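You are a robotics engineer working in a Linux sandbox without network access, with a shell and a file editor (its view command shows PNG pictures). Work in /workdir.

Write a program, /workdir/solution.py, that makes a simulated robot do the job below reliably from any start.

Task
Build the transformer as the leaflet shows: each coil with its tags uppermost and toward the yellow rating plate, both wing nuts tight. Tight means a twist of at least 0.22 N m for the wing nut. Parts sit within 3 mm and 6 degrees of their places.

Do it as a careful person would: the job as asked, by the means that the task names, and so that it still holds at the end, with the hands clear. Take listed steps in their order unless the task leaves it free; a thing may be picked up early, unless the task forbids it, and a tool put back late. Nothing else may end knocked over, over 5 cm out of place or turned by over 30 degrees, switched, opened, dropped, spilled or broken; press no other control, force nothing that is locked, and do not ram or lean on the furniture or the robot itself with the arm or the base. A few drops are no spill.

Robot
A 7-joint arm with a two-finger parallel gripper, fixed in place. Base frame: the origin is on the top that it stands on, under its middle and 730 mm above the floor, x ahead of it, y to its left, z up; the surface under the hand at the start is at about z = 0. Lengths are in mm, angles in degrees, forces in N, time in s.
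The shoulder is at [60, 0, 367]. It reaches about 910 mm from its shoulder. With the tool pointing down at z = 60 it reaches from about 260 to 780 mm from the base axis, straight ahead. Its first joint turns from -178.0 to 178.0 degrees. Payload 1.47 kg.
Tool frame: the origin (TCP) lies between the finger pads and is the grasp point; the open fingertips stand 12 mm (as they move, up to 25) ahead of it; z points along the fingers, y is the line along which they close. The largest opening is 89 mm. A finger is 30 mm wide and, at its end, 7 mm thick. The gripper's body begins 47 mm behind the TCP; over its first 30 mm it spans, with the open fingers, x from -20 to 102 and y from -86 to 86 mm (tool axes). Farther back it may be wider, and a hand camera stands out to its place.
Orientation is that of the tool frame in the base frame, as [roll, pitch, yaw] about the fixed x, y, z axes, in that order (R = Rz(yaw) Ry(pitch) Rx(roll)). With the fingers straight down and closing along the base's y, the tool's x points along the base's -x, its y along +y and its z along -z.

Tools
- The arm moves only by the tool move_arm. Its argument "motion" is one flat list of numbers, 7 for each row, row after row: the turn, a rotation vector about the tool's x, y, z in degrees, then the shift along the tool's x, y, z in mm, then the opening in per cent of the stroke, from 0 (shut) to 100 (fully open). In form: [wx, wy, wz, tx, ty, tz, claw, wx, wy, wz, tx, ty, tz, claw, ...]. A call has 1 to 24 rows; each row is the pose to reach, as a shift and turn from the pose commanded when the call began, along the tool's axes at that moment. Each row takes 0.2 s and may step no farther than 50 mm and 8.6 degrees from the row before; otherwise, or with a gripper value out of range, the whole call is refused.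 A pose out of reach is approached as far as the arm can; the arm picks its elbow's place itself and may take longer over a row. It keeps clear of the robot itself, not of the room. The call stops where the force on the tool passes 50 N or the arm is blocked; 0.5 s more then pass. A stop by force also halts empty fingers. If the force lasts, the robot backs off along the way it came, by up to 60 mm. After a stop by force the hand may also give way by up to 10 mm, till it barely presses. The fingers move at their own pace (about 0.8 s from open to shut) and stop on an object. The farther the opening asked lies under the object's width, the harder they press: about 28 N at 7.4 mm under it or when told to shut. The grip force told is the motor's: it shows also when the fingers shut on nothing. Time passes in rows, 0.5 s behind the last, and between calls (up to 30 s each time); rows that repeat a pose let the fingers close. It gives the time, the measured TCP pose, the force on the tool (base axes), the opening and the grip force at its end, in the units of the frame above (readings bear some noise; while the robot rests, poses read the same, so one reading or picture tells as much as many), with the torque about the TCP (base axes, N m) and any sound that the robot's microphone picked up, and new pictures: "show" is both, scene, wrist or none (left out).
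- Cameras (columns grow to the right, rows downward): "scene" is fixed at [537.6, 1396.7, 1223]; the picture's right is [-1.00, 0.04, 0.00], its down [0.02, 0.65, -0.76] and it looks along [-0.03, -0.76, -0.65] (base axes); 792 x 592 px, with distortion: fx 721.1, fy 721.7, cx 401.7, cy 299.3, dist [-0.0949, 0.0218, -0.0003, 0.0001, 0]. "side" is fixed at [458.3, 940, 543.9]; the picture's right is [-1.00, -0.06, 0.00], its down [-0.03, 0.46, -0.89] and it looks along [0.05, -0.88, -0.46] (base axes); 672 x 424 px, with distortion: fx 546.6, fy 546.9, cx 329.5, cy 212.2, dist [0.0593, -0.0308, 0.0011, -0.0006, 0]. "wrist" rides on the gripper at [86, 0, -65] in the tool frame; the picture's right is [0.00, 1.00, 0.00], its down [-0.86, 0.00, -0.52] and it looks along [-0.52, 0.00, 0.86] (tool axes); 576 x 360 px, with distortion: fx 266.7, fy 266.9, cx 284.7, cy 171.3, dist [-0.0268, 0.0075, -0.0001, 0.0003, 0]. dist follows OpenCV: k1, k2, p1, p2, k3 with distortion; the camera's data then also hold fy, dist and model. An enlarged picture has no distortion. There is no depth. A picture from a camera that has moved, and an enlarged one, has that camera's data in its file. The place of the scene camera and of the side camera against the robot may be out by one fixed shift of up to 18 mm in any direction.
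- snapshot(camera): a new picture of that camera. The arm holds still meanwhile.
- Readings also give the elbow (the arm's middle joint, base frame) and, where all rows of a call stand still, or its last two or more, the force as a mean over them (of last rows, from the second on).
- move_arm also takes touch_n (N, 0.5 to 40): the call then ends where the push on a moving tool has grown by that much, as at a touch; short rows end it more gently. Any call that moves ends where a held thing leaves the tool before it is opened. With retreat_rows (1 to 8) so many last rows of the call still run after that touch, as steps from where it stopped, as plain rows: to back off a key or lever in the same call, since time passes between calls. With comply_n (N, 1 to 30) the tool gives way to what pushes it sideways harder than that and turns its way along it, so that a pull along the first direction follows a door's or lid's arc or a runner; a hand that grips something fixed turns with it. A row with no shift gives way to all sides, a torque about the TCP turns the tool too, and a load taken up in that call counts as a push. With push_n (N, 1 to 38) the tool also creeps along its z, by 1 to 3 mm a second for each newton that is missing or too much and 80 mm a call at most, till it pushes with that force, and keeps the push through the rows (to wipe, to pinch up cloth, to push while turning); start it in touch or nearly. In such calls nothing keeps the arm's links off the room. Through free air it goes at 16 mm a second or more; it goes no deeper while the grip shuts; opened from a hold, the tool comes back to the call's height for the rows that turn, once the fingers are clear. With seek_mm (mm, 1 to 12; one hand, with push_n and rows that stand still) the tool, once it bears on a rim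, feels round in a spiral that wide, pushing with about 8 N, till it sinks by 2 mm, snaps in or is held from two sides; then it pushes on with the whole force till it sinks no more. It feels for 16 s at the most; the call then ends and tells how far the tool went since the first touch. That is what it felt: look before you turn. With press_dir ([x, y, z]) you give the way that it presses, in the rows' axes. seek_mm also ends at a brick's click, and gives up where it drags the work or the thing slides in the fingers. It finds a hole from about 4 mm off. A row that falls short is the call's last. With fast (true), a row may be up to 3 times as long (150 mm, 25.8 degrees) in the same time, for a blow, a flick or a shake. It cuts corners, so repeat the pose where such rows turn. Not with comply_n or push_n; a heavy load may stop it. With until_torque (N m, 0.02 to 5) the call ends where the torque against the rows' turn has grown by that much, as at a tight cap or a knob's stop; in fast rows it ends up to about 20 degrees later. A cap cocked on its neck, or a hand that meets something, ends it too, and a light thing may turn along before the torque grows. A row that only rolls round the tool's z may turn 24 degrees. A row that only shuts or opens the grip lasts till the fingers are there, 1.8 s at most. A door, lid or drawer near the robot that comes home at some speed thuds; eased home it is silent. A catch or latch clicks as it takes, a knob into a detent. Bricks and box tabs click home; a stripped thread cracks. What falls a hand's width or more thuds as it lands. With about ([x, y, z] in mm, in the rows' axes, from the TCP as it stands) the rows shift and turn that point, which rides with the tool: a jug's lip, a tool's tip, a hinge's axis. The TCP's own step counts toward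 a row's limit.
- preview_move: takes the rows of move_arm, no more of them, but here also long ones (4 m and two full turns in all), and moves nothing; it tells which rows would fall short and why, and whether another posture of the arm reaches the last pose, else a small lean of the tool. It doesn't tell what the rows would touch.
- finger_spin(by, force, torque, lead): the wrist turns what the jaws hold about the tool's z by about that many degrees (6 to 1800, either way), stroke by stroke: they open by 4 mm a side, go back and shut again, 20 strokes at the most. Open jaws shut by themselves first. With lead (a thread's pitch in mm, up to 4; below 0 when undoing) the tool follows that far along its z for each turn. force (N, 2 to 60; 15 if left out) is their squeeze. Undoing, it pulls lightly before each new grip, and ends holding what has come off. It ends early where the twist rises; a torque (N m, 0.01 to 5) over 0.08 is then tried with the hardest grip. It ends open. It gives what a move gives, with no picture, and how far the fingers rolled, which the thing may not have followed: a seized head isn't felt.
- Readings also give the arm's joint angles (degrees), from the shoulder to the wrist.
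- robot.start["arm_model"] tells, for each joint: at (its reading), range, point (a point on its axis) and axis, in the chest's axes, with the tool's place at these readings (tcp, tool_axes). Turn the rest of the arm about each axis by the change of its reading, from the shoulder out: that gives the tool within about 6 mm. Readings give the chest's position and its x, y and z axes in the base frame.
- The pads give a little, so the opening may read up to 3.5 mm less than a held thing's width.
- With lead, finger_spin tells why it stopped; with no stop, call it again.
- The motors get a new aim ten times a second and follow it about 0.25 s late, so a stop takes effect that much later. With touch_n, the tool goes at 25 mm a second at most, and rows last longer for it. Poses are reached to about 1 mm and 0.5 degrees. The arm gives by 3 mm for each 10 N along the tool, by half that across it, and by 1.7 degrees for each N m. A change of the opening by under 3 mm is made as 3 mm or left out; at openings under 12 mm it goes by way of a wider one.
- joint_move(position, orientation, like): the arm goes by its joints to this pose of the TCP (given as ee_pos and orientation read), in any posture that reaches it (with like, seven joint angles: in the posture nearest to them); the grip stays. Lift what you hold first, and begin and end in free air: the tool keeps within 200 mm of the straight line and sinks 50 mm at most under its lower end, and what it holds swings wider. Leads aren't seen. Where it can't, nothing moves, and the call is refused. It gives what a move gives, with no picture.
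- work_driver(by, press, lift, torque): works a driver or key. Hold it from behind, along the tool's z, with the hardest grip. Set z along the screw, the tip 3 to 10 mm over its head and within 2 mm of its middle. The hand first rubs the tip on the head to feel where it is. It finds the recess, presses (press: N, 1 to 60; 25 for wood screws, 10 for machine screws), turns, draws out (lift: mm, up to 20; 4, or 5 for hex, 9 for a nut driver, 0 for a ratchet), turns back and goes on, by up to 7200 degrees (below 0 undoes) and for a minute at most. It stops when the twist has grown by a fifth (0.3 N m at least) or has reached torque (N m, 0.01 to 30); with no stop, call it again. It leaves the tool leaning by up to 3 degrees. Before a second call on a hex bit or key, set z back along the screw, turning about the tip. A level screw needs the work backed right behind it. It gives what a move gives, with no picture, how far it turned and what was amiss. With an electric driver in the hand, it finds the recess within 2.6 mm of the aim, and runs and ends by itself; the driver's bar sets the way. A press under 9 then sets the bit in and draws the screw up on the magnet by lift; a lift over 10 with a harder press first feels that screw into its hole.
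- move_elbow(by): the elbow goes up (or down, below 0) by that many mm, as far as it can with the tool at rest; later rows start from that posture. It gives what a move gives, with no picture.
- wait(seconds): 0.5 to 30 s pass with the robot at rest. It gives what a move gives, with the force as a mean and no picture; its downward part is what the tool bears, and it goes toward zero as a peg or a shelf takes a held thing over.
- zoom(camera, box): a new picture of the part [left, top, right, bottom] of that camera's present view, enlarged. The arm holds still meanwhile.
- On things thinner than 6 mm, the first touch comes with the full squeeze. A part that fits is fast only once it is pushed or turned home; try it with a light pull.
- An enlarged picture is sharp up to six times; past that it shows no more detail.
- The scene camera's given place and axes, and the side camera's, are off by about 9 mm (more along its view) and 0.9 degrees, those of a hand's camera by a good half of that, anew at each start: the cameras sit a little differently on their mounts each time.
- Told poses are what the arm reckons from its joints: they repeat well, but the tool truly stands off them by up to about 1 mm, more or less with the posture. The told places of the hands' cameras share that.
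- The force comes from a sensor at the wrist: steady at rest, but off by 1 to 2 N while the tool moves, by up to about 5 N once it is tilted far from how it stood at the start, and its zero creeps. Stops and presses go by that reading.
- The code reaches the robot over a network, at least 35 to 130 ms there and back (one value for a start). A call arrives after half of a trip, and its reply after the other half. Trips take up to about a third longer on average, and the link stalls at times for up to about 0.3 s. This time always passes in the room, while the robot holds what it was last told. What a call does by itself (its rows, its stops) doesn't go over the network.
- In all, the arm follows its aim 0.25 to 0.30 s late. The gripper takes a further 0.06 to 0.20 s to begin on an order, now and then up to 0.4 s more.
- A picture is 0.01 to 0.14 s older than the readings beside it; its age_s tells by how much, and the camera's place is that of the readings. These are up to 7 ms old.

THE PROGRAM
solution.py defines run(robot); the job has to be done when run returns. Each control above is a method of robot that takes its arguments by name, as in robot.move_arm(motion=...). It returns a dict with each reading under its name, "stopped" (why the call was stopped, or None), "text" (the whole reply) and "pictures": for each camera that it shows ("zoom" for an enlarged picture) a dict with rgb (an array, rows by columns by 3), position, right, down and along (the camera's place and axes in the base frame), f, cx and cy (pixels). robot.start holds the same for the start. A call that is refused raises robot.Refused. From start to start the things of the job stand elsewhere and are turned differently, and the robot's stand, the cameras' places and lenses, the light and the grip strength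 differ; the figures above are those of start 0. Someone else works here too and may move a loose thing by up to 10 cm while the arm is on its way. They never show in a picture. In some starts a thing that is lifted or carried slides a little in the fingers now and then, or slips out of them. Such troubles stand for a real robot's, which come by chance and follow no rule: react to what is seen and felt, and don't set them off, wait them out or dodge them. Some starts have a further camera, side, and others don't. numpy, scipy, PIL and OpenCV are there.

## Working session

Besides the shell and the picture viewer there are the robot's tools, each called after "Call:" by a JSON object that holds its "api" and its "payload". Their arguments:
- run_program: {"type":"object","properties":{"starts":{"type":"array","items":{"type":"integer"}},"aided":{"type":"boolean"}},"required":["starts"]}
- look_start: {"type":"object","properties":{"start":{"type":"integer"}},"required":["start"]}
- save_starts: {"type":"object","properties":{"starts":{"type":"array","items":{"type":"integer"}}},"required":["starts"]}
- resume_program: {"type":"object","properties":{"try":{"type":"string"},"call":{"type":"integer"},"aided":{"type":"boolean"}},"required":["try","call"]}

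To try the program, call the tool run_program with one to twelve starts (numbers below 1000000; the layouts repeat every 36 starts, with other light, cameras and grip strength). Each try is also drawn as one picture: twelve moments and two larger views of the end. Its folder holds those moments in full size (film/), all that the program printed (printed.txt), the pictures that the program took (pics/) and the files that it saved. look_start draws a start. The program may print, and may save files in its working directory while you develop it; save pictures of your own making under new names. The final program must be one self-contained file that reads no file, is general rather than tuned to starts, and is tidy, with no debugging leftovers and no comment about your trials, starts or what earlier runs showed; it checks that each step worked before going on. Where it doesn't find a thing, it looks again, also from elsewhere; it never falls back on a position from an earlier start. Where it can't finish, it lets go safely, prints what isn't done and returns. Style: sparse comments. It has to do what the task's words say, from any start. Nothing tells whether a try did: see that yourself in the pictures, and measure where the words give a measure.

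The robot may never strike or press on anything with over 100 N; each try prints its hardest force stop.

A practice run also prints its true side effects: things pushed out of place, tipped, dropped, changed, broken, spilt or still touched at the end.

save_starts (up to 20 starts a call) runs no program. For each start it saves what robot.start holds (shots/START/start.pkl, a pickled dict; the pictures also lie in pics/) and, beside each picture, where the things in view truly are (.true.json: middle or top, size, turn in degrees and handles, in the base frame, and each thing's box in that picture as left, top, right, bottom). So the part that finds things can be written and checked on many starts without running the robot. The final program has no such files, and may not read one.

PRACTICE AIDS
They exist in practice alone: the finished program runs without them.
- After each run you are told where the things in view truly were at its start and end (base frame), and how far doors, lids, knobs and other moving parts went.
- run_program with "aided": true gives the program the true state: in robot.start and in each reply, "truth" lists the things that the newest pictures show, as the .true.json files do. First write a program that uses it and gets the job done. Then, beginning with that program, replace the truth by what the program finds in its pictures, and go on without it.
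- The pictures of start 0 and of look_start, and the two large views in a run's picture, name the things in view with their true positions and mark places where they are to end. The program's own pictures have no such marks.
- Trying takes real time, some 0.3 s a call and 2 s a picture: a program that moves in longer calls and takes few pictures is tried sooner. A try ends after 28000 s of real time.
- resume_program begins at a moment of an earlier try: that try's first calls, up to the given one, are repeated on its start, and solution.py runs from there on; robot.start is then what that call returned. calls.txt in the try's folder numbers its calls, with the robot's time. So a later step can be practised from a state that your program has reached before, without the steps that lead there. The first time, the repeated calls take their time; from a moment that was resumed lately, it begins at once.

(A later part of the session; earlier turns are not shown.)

```bash
cd /workdir && cat src/e_arm.py src/f_kinds.py
```

```text
# ---------------------------------------------------------------- the arm

FULL_WIDTH = 88.8
CAMERA = pose(rot(1, -31.2) @ rot(2, 90), (86.4, 0, -64.3))


def viewpoint(point, bearing, lean, distance):
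    """The tool's pose at which the camera, on the side of the bearing, looks at a point."""
    R = rot(2, bearing) @ rot(1, -lean) @ rot(0, 180)
    return pose(R, point - R @ apply(CAMERA, distance * Z))


class Arm:
    def __init__(self, robot):
        self.robot = robot
        self.mount = CAMERA
        self.opening = FULL_WIDTH
        self.load = None
        self.note(robot.start)

    def note(self, reply):
        R = Rotation.from_euler('xyz', reply['orientation'], degrees=True).as_matrix()
        self.tool = pose(R, reply['ee_pos'])
        self.joints = np.array(reply['joint angles'], float)
        self.force, self.moment = np.array(reply['force']), np.array(reply['moment'])
        self.width = reply['width']
        return reply.get('stopped')

    def rows(self, steps, **options):
        """Runs rows of (turn, shift); tells why they were stopped, if they were."""
        claw = np.clip(100 * self.opening / FULL_WIDTH, 0, 100)
        motion = [float(v) for step in steps for v in (*step, claw)]
        return self.note(self.robot.move_arm(motion=motion, **options))

    def jaws(self, opening):
        self.opening = opening
        self.rows([np.zeros(6)] * 2)

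    def glide(self, goal, step=25, **options):
        """Moves in a straight line; tells whether it got there."""
        way = inverse(self.tool) @ goal
        way = np.r_[rotvec(way[:3, :3]), way[:3, 3]]
        n = int(min(max(norm(way[:3]) / 6, norm(way[3:]) / step) + 1, 24))
        stopped = self.rows(np.outer(np.arange(1, n + 1) / n, way), **options)
        distance, turned = gap(self.tool, goal)
        return not stopped and distance < 3 and turned < 2

    def blocked(self, space, tools, margin):
        if space.blocks(hand_shape(round(self.width)), tools, margin):
            return True
        return self.load is not None and space.blocks(self.load[0], tools @ self.load[1], margin)

    def is_free(self, space, a, b, ends, margin):
        """Whether the even way between two postures is free; less room will do near the ends."""
        q = np.linspace(a, b, int(norm(b - a) / 1.8) + 3)
        tools = forward(q)[0]
        path = tools[:, :3, 3]
        if norm(np.cross(path - path[0], unit(path[-1] - path[0]))).max() > 130:
            return False
        if path[:, 2].min() < min(path[0, 2], path[-1, 2]) - 30:
            return False
        margins = np.minimum(2 * norm(q[:, None] - ends).min(1) - 5, margin)
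        return space.admits(q, margins).all() and not self.blocked(space, tools, margins)

    def route(self, space, goal):
        """The quickest free way to a posture, by way of higher ones if need be."""
        ends = np.array([self.joints, goal])
        bearings = [heading(tool[:3, 3] - SHOULDER) for tool in forward(ends)[0]]
        rests = [np.array([bearing, -15, 0, 140, 0, 55, ends[:, 6].mean()])
                 for bearing in np.linspace(*bearings, 3)]
        stages = [[(), *((tuple(q),) for q in stage)]
                  for stage in (raised(ends[0]), rests, raised(ends[1]))]
        ways = [(tuple(ends[0]), *a, *b, *c, tuple(goal)) for a, b, c in itertools.product(*stages)]
        ways.sort(key=lambda way: (40 + np.abs(np.diff(way, axis=0)).max(1)).sum())
        for margin in (22, 8):
            free = functools.lru_cache(None)(
                lambda a, b: self.is_free(space, np.array(a), np.array(b), ends, margin))
            for way in ways:
                if all(map(free, way, way[1:])):
                    return np.array(way[1:])
        return None

    def follow(self, route):
        for q in route:
            tool = forward(q)[0]
            angles = Rotation.from_matrix(tool[:3, :3]).as_euler('xyz', degrees=True)
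            try:
                stopped = self.note(self.robot.joint_move(
                    position=tool[:3, 3].tolist(), orientation=angles.tolist(), like=q.tolist()))
            except self.robot.Refused:
                return False
            if stopped or gap(self.tool, tool)[0] > 8:
                return False
        return True

    def reach(self, space, posture):
        route = self.route(space, posture)
        return route is not None and self.follow(route)

    def travel(self, space, tool, also=()):
        """Goes to a pose by a free way; tells whether it got there."""
        goal = None if self.blocked(space, tool, 0) else space.posture(tool, self.joints, also)
        return goal is not None and self.reach(space, goal)

    def unwind(self):
        """Turns the last joint to its middle and brings the elbow up, in free air."""
        if abs(self.joints[2]) > 40:
            self.follow([np.r_[self.joints[:6], 0]])
            self.note(self.robot.move_elbow(by=200))

    def picture(self, points=None):
        """A picture of the wrist camera, enlarged about these points."""
        size = np.array([576, 360])
        low, high = np.zeros(2), size
        if points is not None:
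            seen = apply(inverse(self.tool @ self.mount), points)
            pixels = (284.7, 171.3) + 266.7 * seen[:, :2] / np.maximum(seen[:, 2:], 20)
            extent = size * np.clip((np.ptp(pixels, axis=0) / size).max(), 1 / 6, 1)
            low = np.clip((pixels.min(0) + pixels.max(0) - extent) / 2, 0, size - extent)
            high = low + extent
        reply = self.robot.zoom(camera='wrist', box=[int(round(v)) for v in (*low, *high)])
        return Picture(reply['pictures']['zoom'], self)


# ---------------------------------------------------------------- the things

def ring(half, z):
    return np.array([(x, y, z) for x in (-half, 0, half) for y in (-half, 0, half) if x or y], float)


def leaning(tilt, bearings, period=360, up=Z):
    """Rests that lean off the one with this side up, as (side up, turn after which it repeats)."""
    return [(swing(Z, up) @ rot(2, bearing) @ rot(1, tilt) @ Z, period) for bearing in bearings]


@dataclass(eq=False)
class Kind:
    """A sort of thing. It is searched by its sketch, which is the same for all its twins."""
    name: str
    count: int
    least: float
    shape: Shape
    sketch: Shape
    rests: list
    twins: list
    paint: np.ndarray
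    painted: object

    def poses(self, place):
        """The ways in which it may lie at a place: for each rest, its turns."""
        step = min(260 / self.sketch.radius, 12)
        for up, period in self.rests:
            R = swing(up, Z)
            T = pose(R, -R @ self.sketch.middle)
            T[2, 3] -= apply(T, self.sketch.vertices)[:, 2].min()
            yaws = np.linspace(0, period, int(period / step) + 1, endpoint=False)
            yield shift(*place) @ turn(2, yaws) @ T


def coil_kind(name, height, band, painted):
    rests = [(Z, 90), (X, 180), *leaning(7, (0, 45)), *leaning(12, (0, 30, 60)), *leaning(19, (0, 30, 60))]
    twins = [turn(2, yaw) @ flip for yaw in range(0, 360, 90)
             for flip in (SAME, shift(z=height) @ turn(1, 180))]
    paint = np.r_[ring(24.3, height / 2 - 2.5), ring(24.3, height / 2 + 2.5)]
    return Kind(name, 2, 120, coil_shape(height, band), bobbin_shape(height, band), rests, twins, paint, painted)


SAME = np.eye(4)
COLLAR = Kind('collar', 4, 80, collar_shape(), collar_shape(), [(Z, 90), *leaning(13, (0, 45))], [SAME],
              np.r_[ring(17, 6), ring(21, 6)], lambda red, blue: red + blue / 2 > 0.22)
YELLOW = coil_kind('yellow coil', 30, 6.5, lambda red, blue: (red > -0.05) & (blue < -0.55))
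GREEN = coil_kind('green coil', 24, 5.4, lambda red, blue: red < -0.08)
STRAP = Kind('strap', 1, 110, strap_shape(), strap_shape(), [(Z, 180), *leaning(6, [0]), *leaning(18, [90])],
             [SAME], ring(9, 4.5) * (3, 1, 1), lambda red, blue: blue - red > -0.08)
YOKE = Kind('yoke', 1, 130, yoke_shape(), bar_shape(),
            [(Z, 180), (X, 90), *leaning(6, [0]), *leaning(12, (0, 50)), *leaning(20, [90])],
            [SAME, shift(z=12) @ turn(0, 90) @ shift(z=-12)],
            np.concatenate([ring(12.5, z) * (2.5, 1, 1) for z in (0, 12, 24)]),
            lambda red, blue: (red > -0.06) & (red < 0.25) & (blue - red < 0))
NUT = Kind('wing nut', 2, 40, nut_shape(), nut_shape(),
           [(Z, 180), (-Z, 180), (Y, 360), *leaning(22, range(0, 360, 45), up=Y), *leaning(22, (0, 90))], [SAME],
           np.array([(x, y, z) for x, z in ((-14, 14), (14, 14), (-11, 10), (11, 10)) for y in (-1.7, 1.7)]),
           lambda red, blue: (red < 0.4) & (blue > -0.7))
KINDS, COILS = (COLLAR, YELLOW, GREEN, STRAP, YOKE, NUT), (YELLOW, GREEN)
CORE = Kind('core', 1, 200, core_shape(), core_shape(), [(Z, 180)], [SAME, turn(2, 180)],
            ring(1, 8.1) * (30, 10, 1) - 37.8 * Y, lambda red, blue: (red > -0.1) & (blue < -0.45))
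LEAFLET, ROOM, STAND = leaflet_shape(), room_shape(), stand_shape()
BOARDS = {side: board_shape(side) for side in (-1, 1)}


@dataclass(eq=False)
class Thing:
    kind: Kind
    pose: np.ndarray
    pictures: list = ()
    merit: float = 0
    share: float = 0

    @property
    def middle(self):
        return apply(self.pose, self.kind.shape.middle)

    @property
    def body(self):
        return self.kind.shape, self.pose


def painted_share(kind, T, pictures):
    votes = []
    for picture in pictures:
        facing = ~kind.shape.hides(apply(inverse(T), picture.camera[None, :3, 3]), kind.paint[None], 0.5)[0]
        votes.append(kind.painted(*picture.tint(apply(T, kind.paint[facing]))))
    votes = np.concatenate(votes)
    return (votes.sum() + 0.5) / (len(votes) + 1)


def assess(kind, T, pictures, others, hover, rough=False):
    """Fits a thing, or roughly its sketch, to pictures; it is drawn to the height of its rest."""
    shape = kind.sketch if rough else kind.shape
    level = np.abs(T[2, :3]).max() > 0.9993
    stages = ((1 / 30, 0.1, 0.3, (4, 3, 2)) if level else (1 / 30, 10, 2, (4, 3, 2)),
              (1 / 70, 10, 0.4, (1.5, 1, 1) if level else (3, 2, 1.5, 1)))
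    for limit, tilt, rise, reaches in stages:
        ray, height = apply(T, shape.middle) - pictures[-1].camera[:3, 3], hover(shape, T)
        if abs(height) < limit * norm(ray):
            T = shift(*ray * height / max(-ray[2], norm(ray) / 2)) @ T
        else:
            rise = 6
        poses = fit(shape, T, pictures, (tilt, tilt, 12, 10, 10, rise), others, reaches)
        T = poses[-1]
    merit, share = np.mean([judge(shape, *view, others) for view in zip(poses, pictures)], 0)
    return Thing(kind, T, pictures, merit * min(0.3 + painted_share(kind, T, pictures), 1), share)


def best_of(things):
    def rank(thing):
        level = np.abs(thing.pose[2, :3]).max() > 0.999
        return thing.merit * (1.08 if level else 1) / thing.kind.least ** 0.3
    return max(filter(None, things), key=rank, default=None)


def best_twin(thing, pictures, others, hover):
    return best_of(assess(thing.kind, thing.pose @ twin, pictures, others, hover) for twin in thing.kind.twins)


def identify(kinds, place, reach, picture, others, hover):
    """The thing that explains the picture best about a place, or None."""
    found = []
    for kind in kinds:
        rests = list(kind.poses(place))
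        poses, scores = picture.sweep(kind.sketch, np.concatenate(rests), reach + kind.shape.radius / 2,
                                      0.8 if kind is NUT else 1.2, others)
        groups = np.split(np.arange(len(poses)), np.cumsum([len(rest) for rest in rests])[:-1])
        bests = sorted((group[scores[group].argmax()] for group in groups), key=lambda i: -scores[i])
        best = best_of(assess(kind, poses[i], [picture], others, hover, rough=True)
                       for i in bests[:5] if scores[i] > max(0.5, scores.max() - 0.12))
        if best and best.share > 0.5:
            found.append(best_twin(best, [picture], others, hover))
    return best_of(found)


def alike(kinds):
    """These kinds, and those that may be taken for them."""
    return [kind for kind in KINDS if kind in kinds or kind in COILS and set(kinds) & set(COILS)]
```

```bash
cd /workdir && cat src/g_bench.py src/h_plan.py
```

```text
# ---------------------------------------------------------------- the bench

SURE = 0.6


def slab(top):
    s = Shape()
    s.block(span(2000), span(2000), (-50, top))
    return s


BARE_BENCH = Space([(slab(0), SAME, 0.7)])


def grid(xs, ys, yaws):
    return np.array([shift(x, y) @ turn(2, yaw) for x, y, yaw in itertools.product(xs, ys, yaws)])


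def levelled(T):
    return shift(*T[:2, 3]) @ turn(2, heading(T[:3, 0]))


def on_bench(shape, T):
    return T[2, 3]


class Bench:
    """What is known of the core, the boards, the leaflet and the loose things."""

    def __init__(self, arm):
        self.arm = arm
        self.core = self.room = self.leaflet = None
        self.boards, self.things, self.built = {}, [], []

    def stack(self):
        return [(kind.shape, self.core @ seat) for kind, seat in self.built]

    def bodies(self, but=None):
        """All that may hide something from the camera."""
        bodies = [(STAND, np.eye(4)), (CORE.shape, self.core), *self.stack()]
        bodies += [] if self.leaflet is None else [(LEAFLET, self.leaflet)]
        return bodies + [thing.body for thing in self.things if thing is not but]

    def space(self, floor=0, but=None):
        """The obstacles, with all under the floor's height taken as one."""
        obstacles = [(slab(floor), np.eye(4), 0.7), (STAND, np.eye(4), 6)]
        if self.core is not None:
            obstacles += [(ROOM, self.room, 10), (CORE.shape, self.core, 1.5)]
            obstacles += [(*body, 1.5) for body in self.stack()]
            obstacles += [(BOARDS[side], T, 0.7) for side, T in self.boards.items()]
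            obstacles += [(*thing.body, 2) for thing in self.things if thing is not but]
            if self.leaflet is None:
                obstacles += [(LEAFLET, self.room @ shift(x, 230), 10) for x in (-200, 200)]
            else:
                obstacles.append((LEAFLET, self.leaflet, 8))
        return Space(obstacles)

    def hover(self, shape, T):
        """How high a thing would be over the bench, the board or the stand under it."""
        points = apply(T, shape.vertices)
        lowest, ground = points[:, 2].min(), 0
        feet = points[points[:, 2] < lowest + 2]
        for side, deck in [*self.boards.items(), (0, self.core)]:
            if (np.abs(apply(inverse(deck), feet)[:, :2]) < ((127, 107) if side else (77, 52))).all(1).any():
                x, y, _ = apply(inverse(deck) @ T, shape.middle)
                if shape is COLLAR.shape and side and np.hypot(abs(side * x + 45) - 40, y + 45) < 12:
                    return lowest - 16
                if shape is STRAP.shape and side > 0 and np.hypot(x - 85, y - 40) < 20:
                    return lowest - 17
                ground = BOARD_TOP
        return lowest - ground

    def go(self, tool, also=()):
        return self.arm.travel(self.space(floor=45), tool, also)

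    def look_at(self, point, aside=0, distance=400):
        """Brings the camera to where it sees a point at a slant; tells whether it got there."""
        bearing = heading(point - SHOULDER) + aside
        leans = (55, 45, 7, 31, 68) if norm((point - SHOULDER)[:2]) > 480 else (7, 17, 55, 31, -5)
        return any(self.go(viewpoint(point, bearing + off, lean, distance))
                   for lean in leans for off in (0, 25, -25))

    def zoom(self, shape, T):
        return self.arm.picture(apply(T, shape.middle + 1.25 * (shape.vertices - shape.middle)))

    def spot_core(self):
        """The core as the camera sees it from here, or None."""
        wide = self.arm.picture()
        for spot in wide.yellow_spots():
            seen = identify([CORE], spot * (1, 1, 0), 20, wide, (), on_bench)
            if seen and seen.share > 0.35:
                seen = identify([CORE], seen.pose[:3, 3], 0, self.zoom(*seen.body), (), on_bench)
                if seen and seen.share > 0.5 and seen.merit > CORE.least:
                    return seen
        return None

    def find_core(self):
        """Finds the core, and from views all round it how the camera sits on the hand."""
        arm = self.arm
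        for bearing, radius in itertools.product((0, 35, -35, 70, -70), (370, 290)):
            point = SHOULDER * X + rot(2, bearing) @ (radius * X)
            seen = self.spot_core() if self.go(viewpoint(point, 0.7 * bearing, 15, 400)) else None
            if seen is None:
                continue
            self.core = self.room = levelled(seen.pose)
            pictures = list(seen.pictures)
            above = viewpoint(self.core[:3, 3] + 125 * Z, heading(self.core[:3, 3] - SHOULDER), 0, 165)
            posture = self.space(45).posture(above, arm.joints)
            for roll in (-120, -40, 40, 120) if posture is not None else ():
                if arm.reach(self.space(45), np.r_[posture[:6], roll]):
                    pictures.append(self.zoom(CORE.shape, self.core))
            starts = np.concatenate([shift(z=z) @ self.core @ grid([0], [0], (-3, 0, 3)) for z in (-9, -3, 3, 9)])
            poses = []
            for picture in pictures:
                moved, scores = picture.sweep(CORE.shape, starts, 25, 1)
                poses += [*fit(CORE.shape, moved[scores.argmax()], [picture], (1, 1, 5, 10, 10, 6),
                               reaches=(4, 3, 3, 2, 1.5, 1, 1))]
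            told = arm.mount
            self.core = calibrate(arm, CORE.shape, pictures, poses)
            shares = [judge(CORE.shape, self.core, picture)[1] for picture in pictures]
            if len(shares) > 3 and min(shares) > 0.45:
                return
            arm.mount = told
        raise GiveUp('the core was not found')

    def follow_core(self, held=()):
        """Measures where the core stands now; tells whether it was seen."""
        others = [*held, *self.stack(), *(thing.body for thing in self.things)]
        picture = self.zoom(CORE.shape, self.core)
        T = fit(CORE.shape, self.core, [picture], (0.15, 0.15, 3, 4, 4, 0.5), others, (5, 4, 3, 2, 1.5, 1, 1))[0]
        if judge(CORE.shape, T, picture, others)[1] < 0.5:
            return False
        self.core = T
        return True

    def fixture(self, shape, poses, picture):
        """The best of some poses for a thing that stands level, or None."""
        others = [body for body in self.bodies() if body[0] is not shape]
        poses, scores = picture.sweep(shape, self.room @ poses, 20, 3, others)
        fits = [fit(shape, poses[i], [picture], (0.05, 0.05, 5, 15, 15, 0.5), others, (12, 8, 5, 3, 2, 2))[0]
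                for i in np.argsort(-scores)[:8]]
        best = max(fits, key=lambda T: judge(shape, T, picture, others)[0])
        return levelled(best) if judge(shape, best, picture, others)[1] > SURE else None

    def find_leaflet(self):
        for aside in (0, 35, -35):
            if self.leaflet is None and self.look_at(apply(self.room, (0, 230, 100)), aside, 450):
                poses = grid(range(-240, 241, 30), range(220, 341, 15), range(-12, 13, 3))
                self.leaflet = self.fixture(LEAFLET, poses, self.arm.picture())

    def missing(self):
        kinds = [thing.kind for thing in self.things] + [kind for kind, _ in self.built]
        return [kind for kind in KINDS if kinds.count(kind) < kind.count]

    def add(self, thing):
        """Notes a thing; a better find takes the place of one that it cuts or outnumbers."""
        if thing is None or thing.share < SURE or thing.merit < thing.kind.least:
            return None
        rivals = [other for other in self.things if Space([(*other.body, -2)]).blocks(*thing.body, -2)]
        same = [other for other in self.things if other.kind is thing.kind]
        if not rivals and thing.kind not in self.missing():
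            rivals = [min(same, key=lambda other: other.merit, default=thing)]
        if any(other.merit >= thing.merit for other in rivals):
            return None
        self.things = [other for other in self.things if other not in rivals] + [thing]
        return thing

    def inspect(self, thing):
        """Looks closely at a known thing; gives it as it is now, or None if it has gone."""
        self.things.remove(thing)
        picture, others = self.zoom(*thing.body), self.bodies()
        foot = thing.middle - Z * np.ptp(apply(thing.pose, thing.kind.shape.vertices)[:, 2]) / 2
        found = [best_twin(thing, [picture], others, self.hover),
                 identify(alike([thing.kind]), foot, 5, picture, others, self.hover)]
        alone = best_of(found)
        if thing.pictures and alone.share > SURE - 0.1:
            views = [*thing.pictures[-2:], picture]
            both = best_of(assess(seen.kind, seen.pose, views, others, self.hover) for seen in (thing, alone))
            if judge(*both.body, picture, others)[1] > alone.share - 0.08 and self.add(both):
                return both
        return self.add(alone)

    def review(self, patience, about=np.zeros(3), within=np.inf):
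        """Checks the known things that are in view, and looks for those that are missing."""
        wide = self.arm.picture()
        eye = wide.camera[:3, 3]

        def plain(point):
            return wide.grain(point) < 2 and angle(eye - point, Z) < 55 and norm(point - about) < within

        for side, shape in BOARDS.items():
            if side not in self.boards and angle(wide.camera[:3, 2], apply(self.room, 270 * side * X) - eye) < 20:
                poses = grid(side * np.arange(210, 331, 30), range(-60, 61, 30), range(-16, 17, 2))
                board = self.fixture(shape, poses, wide)
                self.boards.update({} if board is None else {side: board})
        for thing in list(self.things):
            others, points = self.bodies(thing), apply(thing.pose, thing.kind.shape.points)
            if thing in self.things and plain(thing.middle) and wide.uncovered(points, others).mean() > 0.8:
                unsure = len(thing.pictures) < 2 and within == np.inf
                if unsure or judge(*thing.body, wide, others)[1] < 0.3:
                    self.inspect(thing)
        board_corners = [apply(T, corners((-130, -110, 9), (130, 110, 9))) for T in self.boards.values()]
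        for spot in wide.busy_spots(self.bodies()):
            u, v, _ = apply(inverse(self.room), spot)
            if patience == 0 or not self.missing():
                break
            if not (abs(u) < 620 and -350 < v < 330 and plain(spot) and wide.uncovered(spot, self.bodies(), 9)):
                continue
            if patience < 5 and any(norm(points - spot).min() < 14 for points in board_corners):
                continue
            picture = self.arm.picture(spot + corners((-70, -70, 0), (70, 70, 0)))
            seen = identify(alike(self.missing()), spot * (1, 1, 0) + 5 * Z, 22, picture, self.bodies(), self.hover)
            patience -= self.add(seen) is None

    def views(self):
        """Places to look at and how far aside from, the likeliest first."""
        places = [(-280, 10), (280, 10), (0, -130), (-330, -150), (330, -150), (-450, 100), (450, 100),
                  (-150, 130), (150, 130)]
        return [(apply(self.room, (u, v, 0)), aside) for u, v in places for aside in (-35, 35)]

    def search(self, kind, near):
        """Looks for a kind of thing, first about the point where one was last."""
        self.arm.jaws(FULL_WIDTH)
        views = [(near * (1, 1, 0), aside) for aside in (-35, 35)] + self.views()
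        for patience, (point, aside) in itertools.product((4, 20), views):
            if kind not in self.missing():
                return
            if self.look_at(point, aside if patience < 5 else aside / 2 + 20, 380 if patience < 5 else 320):
                self.review(patience)

    def explore(self):
        self.find_core()
        self.find_leaflet()
        for k, (point, aside) in enumerate(self.views()):
            if k >= 4 and not self.missing():
                break
            if self.look_at(point, aside):
                self.review(3 if k < 4 else 6)


# ---------------------------------------------------------------- planning

LIFT = 55
OVER_CORE = STUD_TOP + 12
REGRIP = 100


@dataclass(eq=False)
class Pinch:
    """Two sides to hold a thing by, and how deep and how far aside their middle may lie on the pads."""
    axis: np.ndarray
    height: float
    width: float
    depths: tuple
    least_depth: float
    slides: tuple = (0, -9, 9)
    rolls: tuple = tuple(range(0, 360, 15))
    flat: bool = True
    cost: float = 0

    def held(self, tool, T):
        """A thing's pose in the tool's frame once the fingers have closed on it."""
        T = inverse(tool) @ T
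        centre, normal = apply(T, self.height * Z), T[:3, :3] @ self.axis
        R = swing(normal, np.sign(normal[1]) * Y) if self.flat else np.eye(3)
        return pose(R, centre * (1, 0, 1)) @ shift(*-centre) @ T


@dataclass(eq=False)
class Handling:
    """How a kind is held, which of its poses are the same, and its rests with the regrips they cost."""
    pinches: list
    same: list
    rests: list


def symmetries(step, height=None):
    flips = [SAME] if height is None else [SAME, shift(z=height) @ turn(0, 180)]
    return [turn(2, yaw) @ flip for yaw in range(0, 360, step) for flip in flips]


def coil_handling(height):
    half = height / 2
    return Handling([Pinch(X, half, 50, (half - 2, half - 7, 0), -8), Pinch(Z, half, height, (15, 5), -10, cost=5)],
                    [SAME], [(Z, 0), (-Y, 1), (-Z, 2), (X, 2), (-X, 2)])


WINGS = Pinch(Y, 15, 3.4, (4,), 3, (0,), (180,))
HANDLING = {
    COLLAR: Handling([Pinch(axis, 3, 47.6, (6, 4, 1.8), -1) for axis in (X, Y)],
                     symmetries(90, 6), [(Z, 0), (-Z, 0)]),
    YELLOW: coil_handling(30),
    GREEN: coil_handling(24),
    YOKE: Handling([Pinch(Y, 12, 25, (9, 5, 1), -4), Pinch(Z, 12, 24, (9, 5, 1), -4)],
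                   symmetries(180, 24), [(Z, 0), (-Z, 0), (X, 1), (-X, 1), (Y, 2), (-Y, 2)]),
    STRAP: Handling([Pinch(Y, 2.25, 30, (6, 4, 1.3), -0.5)], symmetries(180, 4.5), [(Z, 0), (-Z, 0)]),
    NUT: Handling([WINGS, Pinch(X, 18, 38, (6.5, 5, 3.5, 2), 1, (0, -5, 5, -9, 9), flat=False),
                   Pinch(Z, 10.5, 21, (6.5, 4, 2), 1, (0,), cost=20)],
                  symmetries(30), [(Z, 0), (Y, 1), (-Y, 1)])}


@dataclass(eq=False)
class Seat:
    """Where a part belongs, in the frame of the core."""
    kind: Kind
    x: float
    z: float

    @property
    def pose(self):
        return shift(self.x, 0, self.z)

    @property
    def rim(self):
        """The height at which the part meets the leg or the stud."""
        return LEG_TOP if self.z < LEG_TOP else STUD_TOP

    @property
    def slack(self):
        """How high over its seat the part may be let go to slide down."""
        return LEG_TOP - 10 - self.z if self.z < LEG_TOP else 3


SEATS = [*(Seat(kind, x, z) for kind, z in ((COLLAR, 34), (YELLOW, 40), (COLLAR, 70), (GREEN, 76)) for x in LEGS),
         Seat(YOKE, 0, LEG_TOP), Seat(STRAP, 0, 129), *(Seat(NUT, x, 133.5) for x in LEGS)]


@dataclass(eq=False)
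class Grip:
    cost: float
    pinch: Pinch
    tool: np.ndarray
    opening: float = 0

    def raised(self, height):
        """The tool's pose on its way in, which runs along the pads."""
        up = Z - self.tool[:3, 1] * self.tool[2, 1]
        return shift(*height * up / up[2]) @ self.tool


def lean(tools):
    return np.degrees(np.arccos(np.clip(-tools[..., 2, 2], -1, 1)))


def squared(thing):
    """A thing's pose, with a tilt taken out that is too small to be true."""
    up = thing.pose[2, :3]
    axis = np.round(up / np.abs(up).max() * 0.51)
    if angle(up, axis) > (7 if thing.kind is NUT and axis[2] else 3):
        return thing.pose
    return nudged(thing.pose, thing.middle, np.r_[np.radians(rotvec(swing(thing.pose[:3, :3] @ axis, Z))), 0, 0, 0])


def all_grips(kind, T, present):
    """All ways to close the fingers on a thing, the plainest first."""
    grips = []
    for pinch in HANDLING[kind].pinches:
        normal, centre = T[:3, :3] @ pinch.axis, apply(T, pinch.height * Z)
        slope = 90 - angle(normal, Z)
        roll, side, depth, slide = np.array(list(
            itertools.product(pinch.rolls, (0, 180), pinch.depths, pinch.slides))).T
        offsets = pose(rot(2, 0 * side), np.c_[-slide, 0 * slide, depth - fingertip(pinch.width)])
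        square = T @ pose(swing(Y, pinch.axis), pinch.height * Z) @ turn(1, roll) @ turn(2, side) @ offsets
        for skew in {0, -round(slope), -12, 12, -24, 24}:
            if abs(slope + skew) > 40 or abs(skew) > 30:
                continue
            tools = nudged(square, centre, np.r_[np.radians(skew) * unit(np.cross(normal, Z)), 0, 0, 0])
            costs = (pinch.cost + 0.4 * lean(tools) + abs(skew) * (1 if pinch.flat else 0.2) + 0.8 * np.abs(slide)
                     + 15 * (max(pinch.depths) - depth) / (max(pinch.depths) - pinch.least_depth)
                     + norm(tools[:, :3, 0] - present[:3, 0]) * 2)
            deep = depth - pinch.width / 2 * np.sin(np.radians(abs(skew))) >= pinch.least_depth
            good = (lean(tools) < 70) & (deep | (not pinch.flat and skew == -round(slope)))
            grips += [Grip(cost, pinch, tool) for cost, tool in zip(costs[good], tools[good])]
    return sorted(grips, key=lambda grip: grip.cost)


def clear(space, width, tools):
    """Whether there is room for the hand to hold a thing of this width, and to let go."""
    return not (space.blocks(hand_shape(round(width + 7)), tools) or space.blocks(finger_shape(round(width)), tools))


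def placement(bench, space, seat, held, width):
    """The best way to put a held part on: cost, its pose on the core, and how far it has to slide."""
    if seat.kind is NUT and (width > 8 or angle(held[:3, 2], -Z) > 3 or norm(held[:2, 3]) > 1):
        return None
    found = []
    for same in HANDLING[seat.kind].same:
        tool = bench.core @ seat.pose @ same @ inverse(held)
        if lean(tool) > 50:
            continue
        top, slide = OVER_CORE - seat.z, None
        for rise in np.r_[np.arange(top, seat.slack, -8), np.arange(seat.slack, 0, -3), 0]:
            if not clear(space, width, shift(z=rise) @ tool):
                break
            slide = rise
        if slide is not None and slide <= seat.slack:
            posture = space.posture(shift(z=top) @ tool, bench.arm.joints, [shift(z=slide) @ tool])
            if posture is not None:
                wrist = 0.2 * abs(posture[6] + 120) if seat.kind is NUT else 0.02 * abs(posture[6])
                cost = 0.3 * lean(tool) + 0.2 * slide + 0.02 * strain(posture[None])[0] + wrist
                found.append((cost, seat.pose @ same, slide))
    return min(found, key=lambda way: way[0], default=None)


def set_downs(kind, held, width):
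    """The ways to stand a held thing on the bench, best first: cost, and its pose over the origin."""
    wrist, found = -held[2, :3], []
    for (up, regrips), tipped in itertools.product(HANDLING[kind].rests, (0, 10, 20) if kind is NUT else (0,)):
        up = from_rotvec(tipped * unit(np.cross(up, wrist))) @ up
        if angle(up, wrist) < 70:
            T = pose(swing(up, Z), -swing(up, Z) @ kind.shape.middle)
            T[2, 3] += 0.5 - apply(T, kind.shape.vertices)[:, 2].min()
            if clear(BARE_BENCH, width, T @ inverse(held)):
                found.append((REGRIP * (1 + regrips) + 0.3 * angle(up, wrist) + tipped, T))
    return sorted(found, key=lambda way: way[0])


def free_place(bench, kind, held, width):
    """A pose for a held thing on the open bench, where the arm reaches it from all sides."""
    space, room = bench.space(), Shape()
    room.block(span(65), span(65), (2, 80))
    spots = [T[:3, 3] for T in bench.room @ grid(range(-480, 481, 40), (-150, -190, -230), [0])
             if not space.blocks(room, T)]
    spots.sort(key=lambda spot: abs(norm((spot - SHOULDER)[:2]) - 440) + 0.1 * norm(spot - bench.arm.tool[:3, 3]))
    for (_, T), spot in itertools.product(set_downs(kind, held, width), spots[:6]):
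        found = []
        for place in grid([spot[0]], [spot[1]], range(0, 360, 30)) @ T:
            tool = place @ inverse(held)
            posture = space.posture(shift(z=LIFT) @ tool, bench.arm.joints, [tool])
            if posture is not None and clear(space, width, tool):
                found.append((strain(posture[None])[0] + 0.2 * abs(posture[6]), place))
        if found:
            return min(found, key=lambda way: way[0])[1]
    return None


def best_grip(bench, thing, seat):
    """The grip that gets a thing to its seat most simply, or with no seat, out of the way."""
    kind, T = thing.kind, squared(thing)
    error = bench.hover(kind.shape, T)
    error *= abs(error) < 3
    T = shift(z=-error) @ T
    space, itself = bench.space(but=thing), Space([(kind.shape, T, 1)])
    outlooks, best = {}, None
    for grip in all_grips(kind, T, bench.arm.tool):
        if best is not None and grip.cost >= best.cost:
            break
        width, held = grip.pinch.width, grip.pinch.held(grip.tool, T)
        key = (width, *np.round(held * (10, 10, 10, 1)).ravel())
        if best is not None and grip.cost + outlooks.get(key, 0) >= best.cost:
            continue
        if space.blocks(finger_shape(round(width)), grip.tool):
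            continue
        way = np.array([grip.raised(height) for height in (0, 8, 20, 35, LIFT)])
        extent = 2 * np.abs(apply(inverse(grip.tool) @ T, kind.shape.vertices)[:, 1]).max()
        openings = [opening for opening in (round(extent) + 14, round(extent) + 7) if opening < FULL_WIDTH
                    and not space.blocks(hand_shape(opening), way) and not itself.blocks(hand_shape(opening), way)]
        if not openings or space.posture(way[-1], bench.arm.joints, [grip.tool]) is None:
            continue
        if key not in outlooks:
            ways = [seat and placement(bench, space, seat, held, width), *set_downs(kind, held, width)]
            outlooks[key] = min((way[0] for way in ways if way), default=np.inf)
        cost = grip.cost + outlooks[key] + (8 if openings[0] < extent + 10 else 0)
        if cost < (np.inf if best is None else best.cost):
            best = Grip(cost, grip.pinch, shift(z=error) @ grip.tool, openings[0])
    return best
```

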